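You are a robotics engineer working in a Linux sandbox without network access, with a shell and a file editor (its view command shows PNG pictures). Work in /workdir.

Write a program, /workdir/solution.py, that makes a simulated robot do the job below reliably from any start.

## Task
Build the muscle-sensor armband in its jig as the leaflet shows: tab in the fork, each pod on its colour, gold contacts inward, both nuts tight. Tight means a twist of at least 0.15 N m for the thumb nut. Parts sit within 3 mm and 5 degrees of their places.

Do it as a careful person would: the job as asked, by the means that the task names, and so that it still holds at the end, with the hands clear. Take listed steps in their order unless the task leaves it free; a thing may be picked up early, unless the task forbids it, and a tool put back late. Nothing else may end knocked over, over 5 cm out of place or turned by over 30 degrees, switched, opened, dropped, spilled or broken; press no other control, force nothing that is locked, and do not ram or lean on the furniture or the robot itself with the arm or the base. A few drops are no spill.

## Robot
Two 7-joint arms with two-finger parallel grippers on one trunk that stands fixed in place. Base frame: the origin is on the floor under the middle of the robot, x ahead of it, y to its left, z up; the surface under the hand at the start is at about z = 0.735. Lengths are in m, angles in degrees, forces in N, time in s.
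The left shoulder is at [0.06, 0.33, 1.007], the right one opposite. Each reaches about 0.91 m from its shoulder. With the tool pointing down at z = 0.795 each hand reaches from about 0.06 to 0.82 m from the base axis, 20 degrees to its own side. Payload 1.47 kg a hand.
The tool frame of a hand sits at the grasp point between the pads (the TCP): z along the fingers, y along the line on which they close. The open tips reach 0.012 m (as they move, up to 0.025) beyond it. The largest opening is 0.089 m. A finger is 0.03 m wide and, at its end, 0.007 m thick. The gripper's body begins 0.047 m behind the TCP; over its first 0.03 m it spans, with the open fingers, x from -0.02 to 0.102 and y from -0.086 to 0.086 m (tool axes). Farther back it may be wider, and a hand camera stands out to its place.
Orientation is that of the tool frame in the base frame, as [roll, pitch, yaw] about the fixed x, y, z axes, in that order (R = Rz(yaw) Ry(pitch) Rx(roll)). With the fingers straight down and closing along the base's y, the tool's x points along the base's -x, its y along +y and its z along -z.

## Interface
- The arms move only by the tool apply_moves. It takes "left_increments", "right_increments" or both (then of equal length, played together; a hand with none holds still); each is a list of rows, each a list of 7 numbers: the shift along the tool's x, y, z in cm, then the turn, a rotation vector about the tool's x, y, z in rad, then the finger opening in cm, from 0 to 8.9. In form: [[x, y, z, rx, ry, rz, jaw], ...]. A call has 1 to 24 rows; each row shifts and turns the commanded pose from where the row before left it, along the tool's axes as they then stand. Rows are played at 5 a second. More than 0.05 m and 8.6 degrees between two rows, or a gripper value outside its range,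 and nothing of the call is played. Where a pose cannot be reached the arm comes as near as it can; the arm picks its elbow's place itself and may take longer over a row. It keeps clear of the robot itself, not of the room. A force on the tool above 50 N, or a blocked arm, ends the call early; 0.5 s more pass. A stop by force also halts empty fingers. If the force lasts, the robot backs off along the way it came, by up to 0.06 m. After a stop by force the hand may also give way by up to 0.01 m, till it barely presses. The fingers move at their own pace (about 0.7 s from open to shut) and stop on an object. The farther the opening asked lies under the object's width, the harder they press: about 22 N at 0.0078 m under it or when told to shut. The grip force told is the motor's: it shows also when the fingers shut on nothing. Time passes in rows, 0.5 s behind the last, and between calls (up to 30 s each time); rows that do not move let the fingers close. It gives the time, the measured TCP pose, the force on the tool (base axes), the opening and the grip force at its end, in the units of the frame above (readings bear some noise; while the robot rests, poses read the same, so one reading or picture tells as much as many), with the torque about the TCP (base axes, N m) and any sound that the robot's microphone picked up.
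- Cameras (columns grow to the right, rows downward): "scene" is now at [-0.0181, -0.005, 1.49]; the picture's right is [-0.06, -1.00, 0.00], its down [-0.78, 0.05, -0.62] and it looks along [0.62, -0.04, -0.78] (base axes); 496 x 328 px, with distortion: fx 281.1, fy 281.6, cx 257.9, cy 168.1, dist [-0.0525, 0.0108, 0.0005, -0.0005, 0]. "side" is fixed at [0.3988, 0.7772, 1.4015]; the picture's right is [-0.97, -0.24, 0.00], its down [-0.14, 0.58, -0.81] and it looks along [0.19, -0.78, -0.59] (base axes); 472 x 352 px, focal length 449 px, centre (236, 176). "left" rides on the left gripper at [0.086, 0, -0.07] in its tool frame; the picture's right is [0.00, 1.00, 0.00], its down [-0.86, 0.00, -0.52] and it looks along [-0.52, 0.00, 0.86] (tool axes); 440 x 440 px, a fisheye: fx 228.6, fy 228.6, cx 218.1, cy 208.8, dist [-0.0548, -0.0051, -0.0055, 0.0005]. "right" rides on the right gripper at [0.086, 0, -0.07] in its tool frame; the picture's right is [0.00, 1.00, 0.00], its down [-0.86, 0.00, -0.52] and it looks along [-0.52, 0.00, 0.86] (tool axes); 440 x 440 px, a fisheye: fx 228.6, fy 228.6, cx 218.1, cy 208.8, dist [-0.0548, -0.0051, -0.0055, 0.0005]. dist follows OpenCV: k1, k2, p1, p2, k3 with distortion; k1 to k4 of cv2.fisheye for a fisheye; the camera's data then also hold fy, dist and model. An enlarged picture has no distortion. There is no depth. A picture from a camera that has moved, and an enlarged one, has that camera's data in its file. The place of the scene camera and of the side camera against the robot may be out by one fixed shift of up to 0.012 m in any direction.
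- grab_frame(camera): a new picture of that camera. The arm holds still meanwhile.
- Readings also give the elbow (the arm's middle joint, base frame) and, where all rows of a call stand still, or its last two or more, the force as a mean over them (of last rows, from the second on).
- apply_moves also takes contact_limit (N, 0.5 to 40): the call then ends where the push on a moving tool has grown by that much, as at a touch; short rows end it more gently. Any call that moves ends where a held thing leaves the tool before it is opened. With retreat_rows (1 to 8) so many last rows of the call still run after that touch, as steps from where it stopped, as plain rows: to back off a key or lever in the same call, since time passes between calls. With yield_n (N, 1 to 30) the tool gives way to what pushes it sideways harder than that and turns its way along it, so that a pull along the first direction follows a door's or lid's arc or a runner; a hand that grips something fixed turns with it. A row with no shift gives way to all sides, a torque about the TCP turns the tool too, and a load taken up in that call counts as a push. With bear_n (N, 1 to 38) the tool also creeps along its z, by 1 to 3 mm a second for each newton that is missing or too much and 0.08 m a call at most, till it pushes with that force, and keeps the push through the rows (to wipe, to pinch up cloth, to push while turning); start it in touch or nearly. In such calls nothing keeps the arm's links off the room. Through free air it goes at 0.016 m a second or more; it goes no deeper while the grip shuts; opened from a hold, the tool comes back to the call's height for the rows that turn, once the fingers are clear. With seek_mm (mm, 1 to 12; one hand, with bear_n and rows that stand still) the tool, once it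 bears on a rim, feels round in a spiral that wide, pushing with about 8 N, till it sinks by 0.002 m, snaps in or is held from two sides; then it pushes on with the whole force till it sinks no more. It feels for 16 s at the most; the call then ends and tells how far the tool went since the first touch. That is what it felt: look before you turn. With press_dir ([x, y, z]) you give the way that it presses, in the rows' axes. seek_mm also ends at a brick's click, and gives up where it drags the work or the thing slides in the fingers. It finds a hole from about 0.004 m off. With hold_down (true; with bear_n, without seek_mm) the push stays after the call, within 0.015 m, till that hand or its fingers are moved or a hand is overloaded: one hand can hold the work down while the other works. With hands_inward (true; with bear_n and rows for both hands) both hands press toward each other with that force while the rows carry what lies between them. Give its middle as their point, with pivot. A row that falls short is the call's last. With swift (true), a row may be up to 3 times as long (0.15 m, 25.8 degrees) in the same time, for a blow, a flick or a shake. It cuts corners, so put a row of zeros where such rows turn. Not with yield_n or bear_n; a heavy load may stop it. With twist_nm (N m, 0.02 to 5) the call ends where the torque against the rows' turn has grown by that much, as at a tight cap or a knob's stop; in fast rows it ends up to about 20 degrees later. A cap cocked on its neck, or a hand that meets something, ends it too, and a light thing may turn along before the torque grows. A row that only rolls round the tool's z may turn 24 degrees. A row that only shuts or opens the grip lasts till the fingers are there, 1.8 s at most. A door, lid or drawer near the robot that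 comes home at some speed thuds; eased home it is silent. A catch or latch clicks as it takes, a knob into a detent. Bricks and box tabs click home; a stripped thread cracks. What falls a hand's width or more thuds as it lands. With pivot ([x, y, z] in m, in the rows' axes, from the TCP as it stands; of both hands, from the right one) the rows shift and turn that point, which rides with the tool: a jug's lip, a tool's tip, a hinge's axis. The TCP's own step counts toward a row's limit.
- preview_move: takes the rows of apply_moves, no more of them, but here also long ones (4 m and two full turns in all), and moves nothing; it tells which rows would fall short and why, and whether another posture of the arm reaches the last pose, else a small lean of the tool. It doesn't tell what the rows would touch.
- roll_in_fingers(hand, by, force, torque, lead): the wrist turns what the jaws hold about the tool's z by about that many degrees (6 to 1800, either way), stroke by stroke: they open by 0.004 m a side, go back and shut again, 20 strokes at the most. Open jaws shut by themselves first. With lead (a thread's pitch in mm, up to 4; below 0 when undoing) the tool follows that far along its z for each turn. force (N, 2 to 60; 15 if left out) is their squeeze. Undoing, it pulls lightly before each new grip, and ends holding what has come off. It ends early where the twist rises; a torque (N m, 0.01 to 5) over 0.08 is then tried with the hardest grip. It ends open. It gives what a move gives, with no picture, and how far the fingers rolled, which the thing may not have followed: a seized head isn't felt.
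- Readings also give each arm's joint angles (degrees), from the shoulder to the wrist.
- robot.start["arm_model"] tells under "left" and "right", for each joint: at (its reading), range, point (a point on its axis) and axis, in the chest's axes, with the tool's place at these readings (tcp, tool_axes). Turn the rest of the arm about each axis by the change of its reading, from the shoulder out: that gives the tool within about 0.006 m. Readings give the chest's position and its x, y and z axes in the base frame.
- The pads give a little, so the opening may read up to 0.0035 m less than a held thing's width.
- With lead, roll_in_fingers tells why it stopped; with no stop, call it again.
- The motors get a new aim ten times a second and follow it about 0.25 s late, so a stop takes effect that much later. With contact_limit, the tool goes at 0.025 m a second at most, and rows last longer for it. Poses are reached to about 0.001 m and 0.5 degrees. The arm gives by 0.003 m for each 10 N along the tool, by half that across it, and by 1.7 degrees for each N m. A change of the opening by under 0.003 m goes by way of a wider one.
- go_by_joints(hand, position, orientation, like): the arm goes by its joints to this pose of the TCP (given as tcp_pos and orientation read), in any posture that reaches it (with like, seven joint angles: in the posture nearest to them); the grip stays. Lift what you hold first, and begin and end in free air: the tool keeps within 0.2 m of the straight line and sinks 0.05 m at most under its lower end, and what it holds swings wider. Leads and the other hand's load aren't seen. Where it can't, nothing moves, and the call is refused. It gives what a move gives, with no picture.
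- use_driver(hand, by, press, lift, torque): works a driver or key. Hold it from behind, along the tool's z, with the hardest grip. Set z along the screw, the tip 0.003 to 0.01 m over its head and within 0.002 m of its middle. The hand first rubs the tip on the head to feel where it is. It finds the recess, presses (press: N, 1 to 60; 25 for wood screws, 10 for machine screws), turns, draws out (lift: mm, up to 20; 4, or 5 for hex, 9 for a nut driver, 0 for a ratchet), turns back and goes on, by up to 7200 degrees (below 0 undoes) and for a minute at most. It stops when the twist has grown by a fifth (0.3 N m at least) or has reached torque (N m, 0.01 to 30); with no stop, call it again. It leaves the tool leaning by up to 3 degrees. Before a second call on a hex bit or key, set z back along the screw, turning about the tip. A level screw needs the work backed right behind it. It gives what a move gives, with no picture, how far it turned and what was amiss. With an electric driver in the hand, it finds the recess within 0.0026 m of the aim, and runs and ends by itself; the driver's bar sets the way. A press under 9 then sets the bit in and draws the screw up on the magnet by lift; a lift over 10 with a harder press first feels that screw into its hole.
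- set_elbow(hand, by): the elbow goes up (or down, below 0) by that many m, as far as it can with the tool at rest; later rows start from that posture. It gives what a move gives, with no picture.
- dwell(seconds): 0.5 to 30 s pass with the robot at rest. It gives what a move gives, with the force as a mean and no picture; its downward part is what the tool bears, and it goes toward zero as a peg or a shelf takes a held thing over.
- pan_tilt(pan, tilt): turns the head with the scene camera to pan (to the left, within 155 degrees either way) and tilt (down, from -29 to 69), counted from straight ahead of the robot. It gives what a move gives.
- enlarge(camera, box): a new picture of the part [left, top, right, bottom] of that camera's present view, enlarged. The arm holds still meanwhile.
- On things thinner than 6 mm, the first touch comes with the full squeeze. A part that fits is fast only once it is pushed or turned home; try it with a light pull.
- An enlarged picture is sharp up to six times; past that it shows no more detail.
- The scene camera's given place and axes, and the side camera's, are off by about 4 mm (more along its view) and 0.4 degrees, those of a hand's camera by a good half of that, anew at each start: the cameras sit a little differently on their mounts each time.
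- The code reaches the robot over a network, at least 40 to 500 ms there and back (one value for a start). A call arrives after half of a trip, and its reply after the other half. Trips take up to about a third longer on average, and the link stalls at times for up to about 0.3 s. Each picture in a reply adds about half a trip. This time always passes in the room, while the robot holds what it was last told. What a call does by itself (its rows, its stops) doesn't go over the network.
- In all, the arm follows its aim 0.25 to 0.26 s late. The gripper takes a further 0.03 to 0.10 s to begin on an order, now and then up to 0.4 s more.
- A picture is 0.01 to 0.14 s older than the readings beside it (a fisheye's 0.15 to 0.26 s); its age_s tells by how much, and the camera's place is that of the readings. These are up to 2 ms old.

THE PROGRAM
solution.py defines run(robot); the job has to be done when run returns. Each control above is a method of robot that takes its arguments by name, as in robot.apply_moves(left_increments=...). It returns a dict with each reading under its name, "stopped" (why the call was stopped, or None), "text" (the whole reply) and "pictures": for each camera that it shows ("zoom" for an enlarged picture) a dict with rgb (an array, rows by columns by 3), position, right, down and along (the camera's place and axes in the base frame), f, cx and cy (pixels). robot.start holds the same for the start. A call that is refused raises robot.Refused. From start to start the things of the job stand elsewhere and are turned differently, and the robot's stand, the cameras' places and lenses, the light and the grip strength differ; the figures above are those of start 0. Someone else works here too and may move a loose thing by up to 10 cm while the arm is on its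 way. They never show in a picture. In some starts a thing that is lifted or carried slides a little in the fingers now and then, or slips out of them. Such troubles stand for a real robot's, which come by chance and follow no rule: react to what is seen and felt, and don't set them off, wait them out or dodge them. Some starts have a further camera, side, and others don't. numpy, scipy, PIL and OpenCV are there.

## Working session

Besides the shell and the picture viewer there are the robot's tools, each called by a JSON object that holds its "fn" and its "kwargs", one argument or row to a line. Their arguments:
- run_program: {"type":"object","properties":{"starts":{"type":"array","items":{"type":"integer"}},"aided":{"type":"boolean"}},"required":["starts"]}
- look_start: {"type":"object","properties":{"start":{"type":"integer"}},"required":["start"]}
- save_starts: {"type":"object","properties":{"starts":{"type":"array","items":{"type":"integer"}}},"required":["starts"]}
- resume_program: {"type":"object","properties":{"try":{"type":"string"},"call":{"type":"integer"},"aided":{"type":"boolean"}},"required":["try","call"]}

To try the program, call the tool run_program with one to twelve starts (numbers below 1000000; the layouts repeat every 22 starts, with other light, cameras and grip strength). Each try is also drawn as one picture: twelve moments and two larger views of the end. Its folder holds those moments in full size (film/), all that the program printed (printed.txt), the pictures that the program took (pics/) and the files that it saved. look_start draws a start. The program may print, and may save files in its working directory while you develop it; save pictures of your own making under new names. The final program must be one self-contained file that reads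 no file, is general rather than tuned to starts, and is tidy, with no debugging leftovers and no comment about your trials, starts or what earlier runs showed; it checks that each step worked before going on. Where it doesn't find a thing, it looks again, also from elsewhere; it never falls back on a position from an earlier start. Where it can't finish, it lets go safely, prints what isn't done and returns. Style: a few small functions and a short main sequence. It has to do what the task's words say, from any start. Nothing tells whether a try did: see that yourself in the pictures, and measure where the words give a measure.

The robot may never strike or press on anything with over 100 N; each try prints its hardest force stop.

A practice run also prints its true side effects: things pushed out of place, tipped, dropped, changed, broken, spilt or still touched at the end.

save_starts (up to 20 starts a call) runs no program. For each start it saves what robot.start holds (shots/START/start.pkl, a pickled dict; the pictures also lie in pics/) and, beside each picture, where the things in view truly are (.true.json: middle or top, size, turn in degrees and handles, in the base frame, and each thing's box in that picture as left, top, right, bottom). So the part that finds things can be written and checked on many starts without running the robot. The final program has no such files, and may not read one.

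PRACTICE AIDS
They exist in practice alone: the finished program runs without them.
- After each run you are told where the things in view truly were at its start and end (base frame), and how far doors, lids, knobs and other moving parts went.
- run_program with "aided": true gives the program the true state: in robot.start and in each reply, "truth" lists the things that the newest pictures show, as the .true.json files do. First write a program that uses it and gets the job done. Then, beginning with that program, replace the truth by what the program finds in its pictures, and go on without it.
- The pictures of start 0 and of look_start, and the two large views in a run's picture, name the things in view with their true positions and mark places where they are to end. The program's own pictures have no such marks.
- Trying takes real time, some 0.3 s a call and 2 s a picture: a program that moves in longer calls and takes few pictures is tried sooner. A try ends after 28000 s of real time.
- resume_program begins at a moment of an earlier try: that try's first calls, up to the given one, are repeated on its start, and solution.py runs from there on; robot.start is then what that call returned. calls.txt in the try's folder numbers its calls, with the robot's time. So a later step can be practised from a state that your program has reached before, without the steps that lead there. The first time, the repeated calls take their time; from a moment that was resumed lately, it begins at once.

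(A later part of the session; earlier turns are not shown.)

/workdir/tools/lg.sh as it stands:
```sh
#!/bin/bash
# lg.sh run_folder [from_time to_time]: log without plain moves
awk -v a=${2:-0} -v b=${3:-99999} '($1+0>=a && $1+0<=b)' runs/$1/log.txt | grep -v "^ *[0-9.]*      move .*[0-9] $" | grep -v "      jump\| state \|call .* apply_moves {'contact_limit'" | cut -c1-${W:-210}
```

{"fn": "run_program", "kwargs": {
  "starts": [54,55,57,43,22,23,24,25,31,34,36,37]
}}

```text
start 54: the program ran to its end; ended at 1412 s after 622 calls; force stops 0; side effects: none; picture: runs/028_start54/film.png
truly, at the start (base frame, m): pod ring middle [0.5, 0.27, 0.768], turned -90.0 degrees; top ring middle [0.53, -0.154, 0.74], turned 21.0 degrees; sensor pod middle [0.588, 0.073, 0.77], turned -67.0 degrees; sensor pod middle [0.484, 0.014, 0.762], turned -121.0 degrees; sensor pod middle [0.627, 0.22, 0.762], turned 140.0 degrees; sensor pod middle [0.647, 0.286, 0.762], turned 63.0 degrees; sensor pod middle [0.636, -0.291, 0.762], turned 176.0 degrees; sensor pod middle [0.632, 0.473, 0.762], turned 147.0 degrees; sensor pod middle [0.828, 0.422, 0.762], turned 63.0 degrees; sensor pod middle [0.707, 0.176, 0.77], turned -165.0 degrees; thumb nut middle [0.658, -0.047, 0.742], turned -161.0 degrees; thumb nut middle [0.78, -0.151, 0.742], turned -2.0 degrees
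truly, at the end (base frame, m): pod ring middle [0.647, 0.1, 0.776], turned -89.0 degrees; top ring middle [0.655, 0.101, 0.794], turned 90.0 degrees; sensor pod middle [0.686, 0.058, 0.771], turned 36.0 degrees; sensor pod middle [0.705, 0.085, 0.771], turned 72.0 degrees; sensor pod middle [0.705, 0.117, 0.771], turned 108.0 degrees; sensor pod middle [0.686, 0.143, 0.771], turned 144.0 degrees; sensor pod middle [0.624, 0.142, 0.771], turned -143.0 degrees; sensor pod middle [0.606, 0.116, 0.771], turned -107.0 degrees; sensor pod middle [0.606, 0.084, 0.771], turned -72.0 degrees; sensor pod middle [0.625, 0.058, 0.771], turned -36.0 degrees; thumb nut middle [0.656, 0.047, 0.806], turned 139.0 degrees; thumb nut middle [0.655, 0.153, 0.806], turned -37.0 degrees
A step failed: the red pod is not in the fingers.
A step failed: the left arm was stopped on its way.
The armband is built.

start 55: the program ran to its end; ended at 1697 s after 772 calls; force stops 0; side effects: none; picture: runs/028_start55/film.png
truly, at the start (base frame, m): pod ring middle [0.539, 0.348, 0.768], turned 121.0 degrees; top ring middle [0.669, -0.019, 0.74], turned 155.0 degrees; sensor pod middle [0.847, 0.443, 0.748], turned -123.0 degrees; sensor pod middle [0.714, 0.239, 0.77], turned -39.0 degrees; sensor pod middle [0.536, 0.129, 0.762], turned -139.0 degrees; sensor pod middle [0.655, 0.486, 0.762], turned 169.0 degrees; sensor pod middle [0.694, 0.104, 0.762], turned 147.0 degrees; sensor pod middle [0.685, 0.393, 0.762], turned -72.0 degrees; sensor pod middle [0.89, 0.492, 0.743], turned -116.0 degrees; sensor pod middle [0.451, -0.081, 0.762], turned -24.0 degrees; thumb nut middle [0.784, -0.158, 0.742], turned 171.0 degrees; thumb nut middle [0.563, 0.201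, 0.742], turned -110.0 degrees
truly, at the end (base frame, m): pod ring middle [0.697, 0.2, 0.776], turned -90.0 degrees; top ring middle [0.704, 0.199, 0.794], turned -90.0 degrees; sensor pod middle [0.735, 0.157, 0.771], turned 36.0 degrees; sensor pod middle [0.754, 0.184, 0.771], turned 72.0 degrees; sensor pod middle [0.754, 0.216, 0.771], turned 108.0 degrees; sensor pod middle [0.735, 0.242, 0.771], turned 144.0 degrees; sensor pod middle [0.674, 0.242, 0.771], turned -144.0 degrees; sensor pod middle [0.655, 0.216, 0.771], turned -108.0 degrees; sensor pod middle [0.655, 0.183, 0.771], turned -72.0 degrees; sensor pod middle [0.674, 0.157, 0.771], turned -36.0 degrees; thumb nut middle [0.705, 0.147, 0.806], turned 133.0 degrees; thumb nut middle [0.704, 0.253, 0.806], turned -142.0 degrees
A step failed: the pod ring is not in the fingers.
A step failed: the hand met something on its way to the red pod.
The armband is built.

start 57: the program ran to its end; ended at 1404 s after 608 calls; force stops 0; side effects: none; picture: runs/028_start57/film.png
truly, at the start (base frame, m): pod ring middle [0.542, 0.302, 0.768], turned 67.0 degrees; top ring middle [0.643, -0.012, 0.74], turned 77.0 degrees; sensor pod middle [0.799, 0.542, 0.762], turned -158.0 degrees; sensor pod middle [0.519, -0.165, 0.762], turned 102.0 degrees; sensor pod middle [0.448, -0.043, 0.762], turned 132.0 degrees; sensor pod middle [0.676, 0.346, 0.762], turned 178.0 degrees; sensor pod middle [0.679, 0.299, 0.762], turned -83.0 degrees; sensor pod middle [0.685, 0.524, 0.748], turned 27.0 degrees; sensor pod middle [0.679, 0.163, 0.77], turned -77.0 degrees; sensor pod middle [0.602, 0.145, 0.77], turned -133.0 degrees; thumb nut middle [0.508, -0.08, 0.742], turned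 -113.0 degrees; thumb nut middle [0.828, -0.177, 0.742], turned -24.0 degrees; leaflet middle [0.913, 0.189, 0.868], turned -89.0 degrees
truly, at the end (base frame, m): pod ring middle [0.647, 0.15, 0.776], turned -89.0 degrees; top ring middle [0.655, 0.151, 0.794], turned 90.0 degrees; sensor pod middle [0.686, 0.109, 0.771], turned 36.0 degrees; sensor pod middle [0.704, 0.135, 0.771], turned 72.0 degrees; sensor pod middle [0.704, 0.167, 0.771], turned 109.0 degrees; sensor pod middle [0.685, 0.193, 0.771], turned 145.0 degrees; sensor pod middle [0.624, 0.193, 0.771], turned -143.0 degrees; sensor pod middle [0.605, 0.166, 0.771], turned -107.0 degrees; sensor pod middle [0.605, 0.134, 0.771], turned -71.0 degrees; sensor pod middle [0.625, 0.108, 0.771], turned -36.0 degrees; thumb nut middle [0.654, 0.204, 0.806], turned -146.0 degrees; thumb nut middle [0.655, 0.098, 0.806], turned -46.0 degrees
A step failed: the first nut is not in the fingers.
The armband is built.

start 43: the program ran to its end; ended at 1650 s after 738 calls; force stops 0; side effects: none; picture: runs/028_start43/film.png
truly, at the start (base frame, m): pod ring middle [0.626, 0.304, 0.768], turned -126.0 degrees; top ring middle [0.468, -0.15, 0.74], turned -90.0 degrees; sensor pod middle [0.632, -0.01, 0.77], turned -10.0 degrees; sensor pod middle [0.739, -0.333, 0.77], turned 75.0 degrees; sensor pod middle [0.512, 0.075, 0.743], turned 106.0 degrees; sensor pod middle [0.767, 0.025, 0.762], turned 82.0 degrees; sensor pod middle [0.58, -0.183, 0.762], turned 177.0 degrees; sensor pod middle [0.72, 0.126, 0.77], turned -32.0 degrees; sensor pod middle [0.423, 0.033, 0.762], turned 72.0 degrees; sensor pod middle [0.584, -0.232, 0.762], turned 94.0 degrees; thumb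 nut middle [0.601, -0.129, 0.742], turned -21.0 degrees; thumb nut middle [0.707, -0.212, 0.742], turned -84.0 degrees
truly, at the end (base frame, m): pod ring middle [0.647, 0.0, 0.776], turned -90.0 degrees; top ring middle [0.655, 0.001, 0.794], turned -90.0 degrees; sensor pod middle [0.686, -0.042, 0.771], turned 36.0 degrees; sensor pod middle [0.705, -0.015, 0.771], turned 73.0 degrees; sensor pod middle [0.705, 0.017, 0.771], turned 109.0 degrees; sensor pod middle [0.686, 0.043, 0.771], turned 145.0 degrees; sensor pod middle [0.624, 0.042, 0.771], turned -143.0 degrees; sensor pod middle [0.606, 0.016, 0.771], turned -108.0 degrees; sensor pod middle [0.606, -0.016, 0.771], turned -72.0 degrees; sensor pod middle [0.625, -0.042, 0.771], turned -35.0 degrees; thumb nut middle [0.656, -0.053, 0.806], turned -41.0 degrees; thumb nut middle [0.655, 0.053, 0.806], turned -116.0 degrees
A step failed: the yellow pod is not in the fingers.
A step failed: the orange pod is not in the fingers.
The armband is built.

start 22: the program ran to its end; ended at 1314 s after 548 calls; force stops 0; side effects: none; picture: runs/028_start22/film.png
truly, at the start (base frame, m): pod ring middle [0.562, 0.164, 0.768], turned 164.0 degrees; top ring middle [0.479, -0.154, 0.74], turned -2.0 degrees; sensor pod middle [0.829, 0.368, 0.762], turned 0.0 degrees; sensor pod middle [0.586, -0.197, 0.762], turned -79.0 degrees; sensor pod middle [0.725, 0.031, 0.77], turned -23.0 degrees; sensor pod middle [0.697, 0.247, 0.762], turned 6.0 degrees; sensor pod middle [0.482, 0.004, 0.762], turned 127.0 degrees; sensor pod middle [0.605, -0.01, 0.77], turned 122.0 degrees; sensor pod middle [0.679, 0.351, 0.762], turned 114.0 degrees; sensor pod middle [0.533, -0.028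, 0.762], turned -73.0 degrees; thumb nut middle [0.668, -0.151, 0.742], turned -87.0 degrees; thumb nut middle [0.517, -0.354, 0.742], turned 28.0 degrees
truly, at the end (base frame, m): pod ring middle [0.647, 0.0, 0.776], turned -90.0 degrees; top ring middle [0.655, 0.0, 0.794], turned -90.0 degrees; sensor pod middle [0.686, -0.042, 0.771], turned 36.0 degrees; sensor pod middle [0.705, -0.016, 0.771], turned 72.0 degrees; sensor pod middle [0.705, 0.017, 0.771], turned 108.0 degrees; sensor pod middle [0.685, 0.043, 0.771], turned 144.0 degrees; sensor pod middle [0.624, 0.042, 0.771], turned -144.0 degrees; sensor pod middle [0.605, 0.016, 0.771], turned -107.0 degrees; sensor pod middle [0.606, -0.016, 0.771], turned -72.0 degrees; sensor pod middle [0.625, -0.042, 0.771], turned -36.0 degrees; thumb nut middle [0.655, -0.053, 0.806], turned -118.0 degrees; thumb nut middle [0.655, 0.053, 0.806], turned -1.0 degrees
The armband is built.

start 23: the program ran to its end; ended at 1304 s after 608 calls; force stops 0; side effects: none; picture: runs/028_start23/film.png
truly, at the start (base frame, m): pod ring middle [0.66, 0.335, 0.768], turned 59.0 degrees; top ring middle [0.723, -0.279, 0.74], turned 141.0 degrees; sensor pod middle [0.717, -0.054, 0.762], turned -149.0 degrees; sensor pod middle [0.419, -0.125, 0.762], turned 43.0 degrees; sensor pod middle [0.641, 0.156, 0.77], turned -2.0 degrees; sensor pod middle [0.804, 0.021, 0.762], turned -35.0 degrees; sensor pod middle [0.526, 0.009, 0.762], turned 75.0 degrees; sensor pod middle [0.688, 0.054, 0.77], turned -116.0 degrees; sensor pod middle [0.571, 0.142, 0.762], turned 102.0 degrees; sensor pod middle [0.544, -0.103, 0.762], turned 57.0 degrees; thumb nut middle [0.517, 0.056, 0.742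], turned -177.0 degrees; thumb nut middle [0.574, 0.054, 0.742], turned 59.0 degrees
truly, at the end (base frame, m): pod ring middle [0.697, 0.101, 0.776], turned -89.0 degrees; top ring middle [0.705, 0.1, 0.794], turned 90.0 degrees; sensor pod middle [0.736, 0.059, 0.771], turned 36.0 degrees; sensor pod middle [0.754, 0.085, 0.771], turned 72.0 degrees; sensor pod middle [0.754, 0.117, 0.771], turned 109.0 degrees; sensor pod middle [0.735, 0.143, 0.771], turned 145.0 degrees; sensor pod middle [0.674, 0.142, 0.771], turned -144.0 degrees; sensor pod middle [0.655, 0.116, 0.771], turned -107.0 degrees; sensor pod middle [0.655, 0.084, 0.771], turned -71.0 degrees; sensor pod middle [0.674, 0.058, 0.771], turned -35.0 degrees; thumb nut middle [0.704, 0.154, 0.806], turned 141.0 degrees; thumb nut middle [0.705, 0.048, 0.806], turned 25.0 degrees
The armband is built.

start 24: the program ran to its end; ended at 1280 s after 608 calls; force stops 0; side effects: none; picture: runs/028_start24/film.png
truly, at the start (base frame, m): pod ring middle [0.595, 0.452, 0.768], turned -37.0 degrees; top ring middle [0.461, 0.123, 0.74], turned -136.0 degrees; sensor pod middle [0.626, 0.321, 0.762], turned 153.0 degrees; sensor pod middle [0.653, -0.074, 0.762], turned -141.0 degrees; sensor pod middle [0.821, -0.044, 0.762], turned 138.0 degrees; sensor pod middle [0.626, 0.177, 0.77], turned 80.0 degrees; sensor pod middle [0.476, -0.022, 0.762], turned -2.0 degrees; sensor pod middle [0.889, 0.475, 0.762], turned 151.0 degrees; sensor pod middle [0.762, 0.546, 0.762], turned 41.0 degrees; sensor pod middle [0.704, 0.164, 0.77], turned -141.0 degrees; thumb nut middle [0.474, -0.082, 0.742], turned 157.0 degrees; thumb nut middle [0.665, -0.185, 0.742], turned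 132.0 degrees
truly, at the end (base frame, m): pod ring middle [0.647, 0.2, 0.776], turned -90.0 degrees; top ring middle [0.656, 0.2, 0.794], turned -90.0 degrees; sensor pod middle [0.686, 0.158, 0.771], turned 36.0 degrees; sensor pod middle [0.705, 0.184, 0.771], turned 72.0 degrees; sensor pod middle [0.705, 0.216, 0.771], turned 108.0 degrees; sensor pod middle [0.686, 0.242, 0.771], turned 144.0 degrees; sensor pod middle [0.625, 0.242, 0.771], turned -144.0 degrees; sensor pod middle [0.606, 0.216, 0.771], turned -108.0 degrees; sensor pod middle [0.606, 0.184, 0.771], turned -72.0 degrees; sensor pod middle [0.624, 0.158, 0.771], turned -36.0 degrees; thumb nut middle [0.655, 0.253, 0.806], turned 115.0 degrees; thumb nut middle [0.655, 0.147, 0.806], turned 77.0 degrees
The armband is built.

start 25: the program ran to its end; ended at 1516 s after 580 calls; force stops 0; side effects: none; picture: runs/028_start25/film.png
truly, at the start (base frame, m): pod ring middle [0.609, 0.295, 0.768], turned 0.0 degrees; top ring middle [0.496, -0.122, 0.74], turned -90.0 degrees; sensor pod middle [0.774, 0.125, 0.762], turned 78.0 degrees; sensor pod middle [0.638, -0.3, 0.762], turned -44.0 degrees; sensor pod middle [0.732, 0.069, 0.77], turned 17.0 degrees; sensor pod middle [0.567, 0.484, 0.762], turned -142.0 degrees; sensor pod middle [0.434, -0.006, 0.762], turned -71.0 degrees; sensor pod middle [0.496, 0.3, 0.762], turned 28.0 degrees; sensor pod middle [0.578, 0.033, 0.77], turned 158.0 degrees; sensor pod middle [0.471, 0.043, 0.762], turned -98.0 degrees; thumb nut middle [0.605, -0.061, 0.742], turned -54.0 degrees; thumb nut middle [0.77, -0.248, 0.742], turned 73.0 degrees
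truly, at the end (base frame, m): pod ring middle [0.647, 0.1, 0.776], turned -90.0 degrees; top ring middle [0.655, 0.1, 0.794], turned -90.0 degrees; sensor pod middle [0.686, 0.058, 0.771], turned 36.0 degrees; sensor pod middle [0.705, 0.084, 0.771], turned 72.0 degrees; sensor pod middle [0.705, 0.116, 0.771], turned 108.0 degrees; sensor pod middle [0.686, 0.143, 0.771], turned 144.0 degrees; sensor pod middle [0.625, 0.142, 0.771], turned -144.0 degrees; sensor pod middle [0.606, 0.116, 0.771], turned -108.0 degrees; sensor pod middle [0.606, 0.084, 0.771], turned -72.0 degrees; sensor pod middle [0.625, 0.058, 0.771], turned -36.0 degrees; thumb nut middle [0.655, 0.047, 0.806], turned -83.0 degrees; thumb nut middle [0.655, 0.153, 0.806], turned 56.0 degrees
The armband is built.

start 31: the program ran to its end; ended at 1368 s after 650 calls; force stops 0; side effects: none; picture: runs/028_start31/film.png
truly, at the start (base frame, m): pod ring middle [0.618, 0.226, 0.768], turned -79.0 degrees; top ring middle [0.637, -0.202, 0.74], turned -99.0 degrees; sensor pod middle [0.693, -0.045, 0.77], turned 63.0 degrees; sensor pod middle [0.676, -0.229, 0.772], turned 62.0 degrees; sensor pod middle [0.887, -0.294, 0.762], turned -152.0 degrees; sensor pod middle [0.51, 0.094, 0.762], turned 146.0 degrees; sensor pod middle [0.654, 0.009, 0.77], turned -68.0 degrees; sensor pod middle [0.5, 0.148, 0.762], turned -21.0 degrees; sensor pod middle [0.652, 0.384, 0.762], turned -45.0 degrees; sensor pod middle [0.41, -0.204, 0.762], turned 169.0 degrees; thumb nut middle [0.505, -0.033, 0.742], turned 57.0 degrees; thumb nut middle [0.513, -0.25, 0.742], turned -143.0 degrees
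truly, at the end (base frame, m): pod ring middle [0.647, 0.0, 0.776], turned -89.0 degrees; top ring middle [0.655, 0.001, 0.794], turned -89.0 degrees; sensor pod middle [0.686, -0.041, 0.771], turned 37.0 degrees; sensor pod middle [0.705, -0.015, 0.771], turned 73.0 degrees; sensor pod middle [0.705, 0.017, 0.771], turned 109.0 degrees; sensor pod middle [0.685, 0.043, 0.771], turned 145.0 degrees; sensor pod middle [0.624, 0.042, 0.771], turned -143.0 degrees; sensor pod middle [0.606, 0.016, 0.771], turned -108.0 degrees; sensor pod middle [0.606, -0.016, 0.771], turned -71.0 degrees; sensor pod middle [0.625, -0.042, 0.771], turned -35.0 degrees; thumb nut middle [0.655, 0.054, 0.806], turned 25.0 degrees; thumb nut middle [0.656, -0.052, 0.806], turned 169.0 degrees
A step failed: the yellow pod cannot be set down as it is held.
The armband is built.

start 34: the program ran to its end; ended at 1667 s after 724 calls; force stops 0; side effects: none; picture: runs/028_start34/film.png
truly, at the start (base frame, m): pod ring middle [0.425, 0.136, 0.768], turned -48.0 degrees; top ring middle [0.569, -0.09, 0.74], turned -99.0 degrees; sensor pod middle [0.664, 0.144, 0.77], turned -18.0 degrees; sensor pod middle [0.578, -0.209, 0.762], turned 32.0 degrees; sensor pod middle [0.549, -0.078, 0.743], turned -26.0 degrees; sensor pod middle [0.787, 0.173, 0.762], turned -21.0 degrees; sensor pod middle [0.775, 0.125, 0.762], turned -128.0 degrees; sensor pod middle [0.662, 0.073, 0.77], turned -135.0 degrees; sensor pod middle [0.628, -0.021, 0.743], turned -143.0 degrees; sensor pod middle [0.653, -0.206, 0.762], turned -72.0 degrees; thumb nut middle [0.707, -0.103, 0.742], turned 78.0 degrees; thumb nut middle [0.878, -0.184, 0.742], turned -179.0 degrees
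truly, at the end (base frame, m): pod ring middle [0.647, 0.101, 0.776], turned -89.0 degrees; top ring middle [0.655, 0.101, 0.794], turned -89.0 degrees; sensor pod middle [0.686, 0.059, 0.771], turned 37.0 degrees; sensor pod middle [0.705, 0.085, 0.771], turned 73.0 degrees; sensor pod middle [0.704, 0.117, 0.771], turned 109.0 degrees; sensor pod middle [0.685, 0.143, 0.771], turned 145.0 degrees; sensor pod middle [0.624, 0.142, 0.771], turned -143.0 degrees; sensor pod middle [0.605, 0.116, 0.771], turned -107.0 degrees; sensor pod middle [0.606, 0.084, 0.771], turned -71.0 degrees; sensor pod middle [0.625, 0.058, 0.771], turned -36.0 degrees; thumb nut middle [0.655, 0.154, 0.806], turned 38.0 degrees; thumb nut middle [0.656, 0.048, 0.806], turned 153.0 degrees
The armband is built.

start 36: the program ran to its end; ended at 1572 s after 736 calls; force stops 0; side effects: none; picture: runs/028_start36/film.png
truly, at the start (base frame, m): pod ring middle [0.616, 0.242, 0.768], turned -7.0 degrees; top ring middle [0.517, -0.105, 0.74], turned -105.0 degrees; sensor pod middle [0.632, 0.095, 0.77], turned -88.0 degrees; sensor pod middle [0.668, -0.132, 0.762], turned 135.0 degrees; sensor pod middle [0.498, 0.048, 0.762], turned 148.0 degrees; sensor pod middle [0.775, 0.167, 0.762], turned 52.0 degrees; sensor pod middle [0.693, -0.056, 0.744], turned -114.0 degrees; sensor pod middle [0.689, 0.376, 0.762], turned 76.0 degrees; sensor pod middle [0.693, 0.061, 0.77], turned 15.0 degrees; sensor pod middle [0.485, -0.283, 0.762], turned -35.0 degrees; thumb nut middle [0.81, -0.237, 0.742], turned -126.0 degrees; thumb nut middle [0.704, -0.223, 0.742], turned -39.0 degrees
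truly, at the end (base frame, m): pod ring middle [0.647, 0.05, 0.776], turned -90.0 degrees; top ring middle [0.655, 0.05, 0.794], turned -90.0 degrees; sensor pod middle [0.686, 0.008, 0.771], turned 36.0 degrees; sensor pod middle [0.705, 0.034, 0.771], turned 72.0 degrees; sensor pod middle [0.705, 0.066, 0.771], turned 108.0 degrees; sensor pod middle [0.686, 0.092, 0.771], turned 144.0 degrees; sensor pod middle [0.624, 0.092, 0.771], turned -144.0 degrees; sensor pod middle [0.605, 0.066, 0.771], turned -108.0 degrees; sensor pod middle [0.605, 0.033, 0.771], turned -72.0 degrees; sensor pod middle [0.624, 0.007, 0.771], turned -36.0 degrees; thumb nut middle [0.655, -0.003, 0.806], turned 152.0 degrees; thumb nut middle [0.655, 0.103, 0.806], turned -90.0 degrees
A step failed: the pod ring is not in the fingers.
The armband is built.

start 37: the program ran to its end; ended at 3305 s after 1378 calls; force stops 1, the hardest at 50 N; side effects: none; picture: runs/028_start37/film.png
truly, at the start (base frame, m): pod ring middle [0.583, 0.196, 0.768], turned 82.0 degrees; top ring middle [0.574, -0.19, 0.74], turned -147.0 degrees; sensor pod middle [0.467, 0.063, 0.762], turned 58.0 degrees; sensor pod middle [0.442, -0.01, 0.762], turned -6.0 degrees; sensor pod middle [0.501, -0.079, 0.762], turned 75.0 degrees; sensor pod middle [0.81, 0.292, 0.762], turned 133.0 degrees; sensor pod middle [0.693, -0.224, 0.762], turned 127.0 degrees; sensor pod middle [0.765, 0.078, 0.759], turned -1.0 degrees; sensor pod middle [0.637, 0.31, 0.762], turned 38.0 degrees; sensor pod middle [0.561, 0.049, 0.77], turned 10.0 degrees; thumb nut middle [0.832, -0.271, 0.742], turned 166.0 degrees; thumb nut middle [0.655, -0.337, 0.742], turned 9.0 degrees
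truly, at the end (base frame, m): pod ring middle [0.495, -0.051, 0.772], turned -88.0 degrees; top ring middle [0.502, -0.051, 0.791], turned -88.0 degrees; sensor pod middle [0.536, -0.092, 0.77], turned 38.0 degrees; sensor pod middle [0.554, -0.065, 0.771], turned 74.0 degrees; sensor pod middle [0.552, -0.033, 0.771], turned 110.0 degrees; sensor pod middle [0.532, -0.007, 0.77], turned 146.0 degrees; sensor pod middle [0.471, -0.01, 0.766], turned -142.0 degrees; sensor pod middle [0.453, -0.037, 0.765], turned -106.0 degrees; sensor pod middle [0.455, -0.069, 0.765], turned -70.0 degrees; sensor pod middle [0.475, -0.094, 0.766], turned -34.0 degrees; thumb nut middle [0.499, 0.002, 0.804], turned 175.0 degrees; thumb nut middle [0.504, -0.103, 0.803], turned -14.0 degrees
A step failed: the left arm was stopped on its way.
A step failed: the second nut does not go down into its place.
A step failed: the second nut is no longer there.
A step failed: the second nut does not go down into its place.
A step failed: the second nut is not in the fingers.
A step failed: the left arm was stopped on its way.
A step failed: the second nut does not get to its place.
A step failed: the left arm was stopped on its way.
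A step failed: the second nut does not go down into its place.
A step failed: the second nut does not go down into its place.
A step failed: the second nut does not go down into its place.
A step failed: the second nut does not go down into its place.
A step failed: the second nut is no longer there.
A step failed: the second nut does not go down into its place.
A step failed: the second nut does not go down into its place.
Not done: second nut.
```

```bash
cd /workdir; W=215 tools/lg.sh 028_start37 | grep -n -E "TRANSFER (top|first|second)" | head -8; W=215 tools/lg.sh 028_start37 | awk '/TRANSFER first nut/{f=1} f' | grep -v "  pods " | cut -c1-215 | head -70
```

```text
160: 877.5 TRANSFER top ring seat (574.8 -190.0 735.0|yaw 33.1 tilt 0.0)
171: 934.3 TRANSFER first nut seat (655.2 -337.2 735.1|yaw -166.5 tilt 0.0)
189:1143.5 TRANSFER second nut seat (832.3 -271.3 735.1|yaw -90.7 tilt 0.0)
206:1297.5 TRANSFER second nut seat (662.8 60.8 803.7|yaw 105.0 tilt 5.1)
243:1675.0 TRANSFER second nut seat (570.7 53.9 803.6|yaw 159.4 tilt 6.8)
288:1931.9 TRANSFER second nut seat (544.1 -3.0 787.2|yaw 180.0 tilt 57.2)
299:2031.9 TRANSFER second nut seat (560.4 -61.3 806.7|yaw -66.7 tilt 8.4)
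322:2147.0 TRANSFER second nut seat (397.2 84.3 780.5|yaw -71.8 tilt 90.0)
 934.3 TRANSFER first nut seat (655.2 -337.2 735.1|yaw -166.5 tilt 0.0)
 947.1   inspect first nut True o065 g0.78 m65 (655.6 -337.4 735.9|yaw -164.3 tilt 0.3) d[ 0.4 -0.2  0.8] r[ 0.1 -0.2  2.2]  real 8
 947.1   plan first nut ('right', '(0.0 0.0 29.0|yaw 180.0 tilt 0.0)', 0.0218, '(655.5 -337.5 764.9|yaw 15.7 tilt 0.3)') real 1.6
 963.6   measure first nut o066 g0.68 m52 (655.4 -55.0 822.7|yaw -150.4 tilt 0.2) in tool d[-0.6  0.9 -0.2] r[ 0.  -0.2  0.1] 
 970.6      move 520 right 2 {'step': 0.001, 'contact_limit': 4} (656.7 -52.5 836.8|yaw 29.7 tilt 0.1) d[ 0.3  0.5 10.6] r[-0.1  0.3 -0.1] F [0.0, -0.6, 1.1] gap 21.9 28.1 ey -0.23 q3 0 q7 -5 STOP
 970.6   lower: sunk 4.4 left 8.6 d[0.3 0.5 8.6] r[-0.1  0.3 -0.1]
 977.7    call 521 apply_moves {'bear_n': 4, 'seek_mm': 4} stopped: stopped in row 1 (right hand): it sank and bears again, or is held from two sides; the commanded pose is now the measured one | right joints allow 
 977.7      move 521 right 1 {'bear_n': 4, 'seek_mm': 4} (654.7 -52.8 833.1|yaw 28.9 tilt 1.1) d[-1.7  0.2 -3.7] r[ 0.7 -0.5 -0.9] F [0.1, 0.9, 0.1] gap 21.2 27.8 ey -0.23 q3 1 q7 -4 STOP
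 977.7   felt: sunk 3.7
 979.2      move 522 right 1 {'step': 0.001, 'contact_limit': 4} (654.7 -52.8 833.1|yaw 28.9 tilt 1.1) d[0.  0.  7.9] r[0. 0. 0.] F [0.1, 0.7, 0.1] gap 21.2 27.9 ey -0.23 q3 1 q7 -4 STOP
 979.2   pushed: left 4.9
1040.2    call 523 roll_in_fingers {'hand': 'right', 'by': 1800, 'force': 15, 'torque': 0.25, 'lead': 0.8} stopped: None | fingers rolled: 1080.0 / strokes: 7
1106.9    call 524 roll_in_fingers {'hand': 'right', 'by': 1800, 'force': 15, 'torque': 0.25, 'lead': 0.8} stopped: None | fingers rolled: 1070.0 / strokes: 7
1129.7    call 525 roll_in_fingers {'hand': 'right', 'by': 1800, 'force': 15, 'torque': 0.25, 'lead': 0.8} stopped: the twist at the wrist rose to the torque asked for | fingers rolled: 68.0 / strokes: 2 / stopped: 
1138.2   inspect first nut True o067 g0.84 m74 (655.7 -52.8 800.4|yaw -91.1 tilt 0.7) d[-0.2  0.4  1. ] r[ 0.2 -0.7 59.2]  real 9
1138.2 RESULT first nut done (655.7 -52.8 800.4|yaw -91.1 tilt 0.7)
1143.5 survey o068 real 9 total 2225 cpu 296 rss 350
1143.5   plan second nut ('right', '(0.0 0.0 32.5|yaw -30.0 tilt 0.0)', 0.0218, '(826.6 -271.8 766.9|yaw -120.0 tilt 13.0)') real 1.9
1143.5 TRANSFER second nut seat (832.3 -271.3 735.1|yaw -90.7 tilt 0.0)
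1159.1   inspect second nut True o069 g0.76 m66 (832.0 -270.0 735.4|yaw -165.3 tilt 0.9) d[-0.3  1.4  0.3] r[  0.8   0.6 -74.6]  real 8
1159.1   plan second nut ('right', '(0.0 0.0 32.5|yaw 60.0 tilt 0.0)', 0.0218, '(826.2 -270.9 767.2|yaw -104.7 tilt 13.1)') real 1.4
1173.7      move 552 right 1 {} (793.3 -269.9 873.3|yaw -104.6 tilt 12.7) d[-2.9  1.  -3.7] r[-0.   0.4  0.1] F [-0.7, 0.5, -2.5] gap 22.6 27.8 ey -0.31 q3 0 q7 109 STOP
1177.0   measure second nut o070 g0.40 m15 (655.7 53.8 821.6|yaw -150.5 tilt 1.1) in tool d[-1.   0.2  1. ] r[-0.7  0.9  0. ] 
1183.8      move 558 right 2 {'step': 0.001, 'contact_limit': 4} (655.5 52.1 838.2|yaw -90.0 tilt 1.1) d[-0.8 -0.2  7.2] r[-0.1 -0.   0.1] F [0.1, 0.0, -2.6] gap 22.0 28.2 ey -0.18 q3 -0 q7 122 STOP
1183.8   lower: sunk 7.8 left 5.2 d[-0.8 -0.2  5.2] r[-0.1 -0.   0.1]
1185.5      move 559 right 1 {'step': 0.001, 'contact_limit': 4} (657.2 51.9 840.5|yaw -90.0 tilt 1.3) d[ 0.9 -0.4 10.5] r[-0.1 -0.3  0.1] F [0.6, 0.1, 0.5] gap 22.0 28.0 ey -0.18 q3 -0 q7 122 STOP
1185.5   pushed: left 7.5
1253.6    call 560 roll_in_fingers {'hand': 'right', 'by': 1800, 'force': 15, 'torque': 0.25, 'lead': 0.8} stopped: None | fingers rolled: 1120.0 / strokes: 7
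1278.5    call 561 roll_in_fingers {'hand': 'right', 'by': 1800, 'force': 15, 'torque': 0.25, 'lead': 0.8} stopped: the grip shut on nothing | fingers rolled: 110.0 / strokes: 2 / stopped: the grip shut on nothing
1285.5    call 563 apply_moves {} stopped: stopped in row 3 (right hand): the held thing left the tool; the commanded pose is now the measured one | right joints allow a turn about the tool's z of: [140.0, -230.0] /
1285.5      move 563 right 2 {'step': 0.015} (653.2 53.8 852.0|yaw -7.4 tilt 1.2) d[  1.3   0.1 -60. ] r[ 0.   0.1 -0. ] F [-0.9, 0.5, -0.1] gap 3.9 0.2 ey -0.18 q3 2 q7 41 STOP
1292.3   inspect second nut True o071 g0.83 m71 (662.8 60.8 803.7|yaw 105.0 tilt 5.1) d[6.5 8.  4.1] r[  -5.8   -1.5 -104.8]  real 8
1292.3 RESULT second nut not seated (662.8 60.8 803.7|yaw 105.0 tilt 5.1)
1297.5 survey o072 real 8 total 2424 cpu 304 rss 350
1297.5   plan second nut ('left', '(0.0 0.0 29.0|yaw -90.0 tilt 0.0)', 0.0218, '(664.3 62.9 832.5|yaw 14.8 tilt 5.1)') real 1.7
1297.5 TRANSFER second nut seat (662.8 60.8 803.7|yaw 105.0 tilt 5.1)
1312.3   inspect second nut True o073 g0.86 m75 (663.6 60.4 803.7|yaw 164.8 tilt 5.5) d[ 0.8 -0.4  0.1] r[ 2.9  4.6 59.8]  real 9
1312.3   plan second nut ('left', '(0.0 0.0 29.0|yaw -150.0 tilt 0.0)', 0.0218, '(665.2 62.7 832.6|yaw 14.8 tilt 5.5)') real 1.5
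1327.1   measure second nut o074 g0.66 m54 (658.5 52.6 821.2|yaw 149.5 tilt 6.7) in tool d[1.6 0.3 1.5] r[ 1.1  6.7 -0. ] 
1332.2   measure second nut o075 g0.91 m81 (499.7 4.8 825.8|yaw -136.0 tilt 16.9) in tool d[ 2.4  1.1 -0.8] r[ 0.7 16.9 -0.2] 
1336.3   measure second nut o076 g0.76 m58 (500.4 3.7 828.4|yaw -135.9 tilt 14.9) in tool d[ 1.1  1.7 -0.5] r[ 0.1 14.9  0.7] 
1341.0      move 599 left 2 {'step': 0.004, 'contact_limit': 4} (501.8 16.9 827.7|yaw 73.9 tilt 38.6) d[ 0.   1.2 52.6] r[-0.4 -0.3 -0. ] F [0.0, -0.8, -1.4] gap 21.8 28.0 ey 0.27 q3 5 q7 58 STOP
1341.0   lower: sunk -52.6 left 60.6 d[ 0.   1.2 60.6] r[-0.4 -0.3 -0. ]
1344.9   measure second nut o077 g0.75 m57 (499.5 -1.0 825.4|yaw -135.1 tilt 6.5) in tool d[-0.9  1.6  4. ] r[0.1 6.6 0.1] 
1349.6      move 604 left 2 {'step': 0.004, 'contact_limit': 4} (502.9 21.3 827.6|yaw 73.9 tilt 44.8) d[-0.5 -0.4 47.6] r[ 0.1 -0.1 -0. ] F [-0.3, 0.9, -2.0] gap 21.8 28.6 ey 0.28 q3 6 q7 52 STOP
1349.6   lower: sunk -47.6 left 55.6 d[-0.5 -0.4 55.6] r[ 0.1 -0.1 -0. ]
1352.7   measure second nut o078 g0.77 m60 (499.1 3.1 829.4|yaw -134.9 tilt 0.3) in tool d[ 0.9  0.8 -1.2] r[ 0.1  0.  -0.4] 
1359.2    REFUSED go_by_joints was refused: it found no way there; nothing moved {'hand': 'left', 'position': [0.4793517922235644, 0.011361142116680826, 0.8772483745819509], 'orientation': [140.47995929982676, -38.4
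1365.3    call 611 apply_moves {} stopped: stopped in row 24 (left hand): the held thing left the tool; the commanded pose is now the measured one | left joints allow a turn about the tool's z of: [50.0, -290.0] / s
1365.3      move 611 left 19 {'step': 0.02} (526.7 -6.6 912.9|yaw 92.7 tilt 56.1) d[ 47.3 -18.   35.7] r[-57.3  15.5  58.3] F [-0.8, 0.0, -0.6] gap 0.2 22.4 ey 0.26 q3 -0 q7 -122 STOP
1365.3 TROUBLE the left arm was stopped on its way
1365.3 CLEAR the left arm was stopped on its way
1373.4 survey o079 real 27 total 2616 cpu 334 rss 350
1373.4   found second nut 0.52 (559.9 -28.3 753.8|yaw -1.6 tilt 90.0)
1373.4 SEEK second nut 0.5187690146941331 (559.9 -28.3 753.8|yaw -1.6 tilt 90.0) [array([ 0.5, -0. ,  0.9])]
1426.2    flipped white 0.41 0.52 -> 0.41 0.52, to expected -1.0
1426.2    flipped white 0.41 0.52 -> 0.41 0.52, to expected -1.0
1426.2   inspect second nut False o080 g0.48 m31 g0.48 m29 g0.49 m30 g0.39 m16 g0.38 m17 g0.41 m17 g0.41 m17 g0.41 m17 g0.41 m17 (517.1 -35.2 805.0|yaw 156.7 tilt 63.4) d[-42.8  -6.9  51.2] r[-84.1 118.4 -55.5]  rea
1460.5    flipped white 0.44 0.39 -> 0.44 0.39, to expected -0.3
1460.5    flipped white 0.44 0.40 -> 0.44 0.40, to expected -0.3
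1460.5   inspect second nut False o081 g0.26 m21 g0.39 m23 g0.44 m28 g0.44 m28 g0.44 m28 g0.44 m28 (560.4 75.1 745.8|yaw 172.7 tilt 60.8) d[-10.7   6.4  -8. ] r[ 68.1 108.   27.8]  real 16
1495.2    flipped white 0.50 0.53 -> 0.50 0.53, to expected -0.2
1495.2    flipped white 0.42 0.41 -> 0.42 0.41, to expected -0.5
1512.6   inspect second nut False o082 g0.50 m17 g0.50 m17 g0.42 m22 g0.42 m22 g0.48 m30 g0.52 m34 g0.51 m32 g0.53 m31 (583.0 71.3 753.9|yaw 177.8 tilt 89.0) d[ 70.4 -15.4   8.1] r[124.3 105.6  23.9]  real 38
1566.3   inspect second nut False o083 g0.25 m18 g0.38 m22 g0.50 m29 g0.58 m33 g0.45 m28 g0.59 m30 g0.57 m24 g0.52 m34 (553.4 -61.8 739.5|yaw 66.9 tilt 62.0) d[-13.7  19.6 -14.3] r[ 55.7   7.6 -57.1]  real 33
1604.2    flipped white 0.55 0.70 -> 0.55 0.70, to expected -0.0
1620.3   inspect second nut False o084 g0.55 m31 g0.55 m36 g0.71 m47 g0.70 m48 g0.47 m33 g0.52 m33 g0.53 m34 g0.52 m34 (722.1 74.3 738.0|yaw -84.7 tilt 57.6) d[  0.7  11.8 -15.9] r[-76.8 -26.1 -22.4]  real 34
1659.3    flipped white 0.41 0.41 -> 0.41 0.41, to expected -0.1
1659.3    flipped white 0.38 0.39 -> 0.38 0.39, to expected -0.1
1675.0   inspect second nut True o085 g0.38 m19 g0.41 m22 g0.37 m18 g0.38 m19 g0.62 m48 g0.82 m70 g0.82 m71 (570.7 53.9 803.6|yaw 159.4 tilt 6.8) d[-51.   -4.   60.5] r[   7.7   -3.3 -125.2]  real 27
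```

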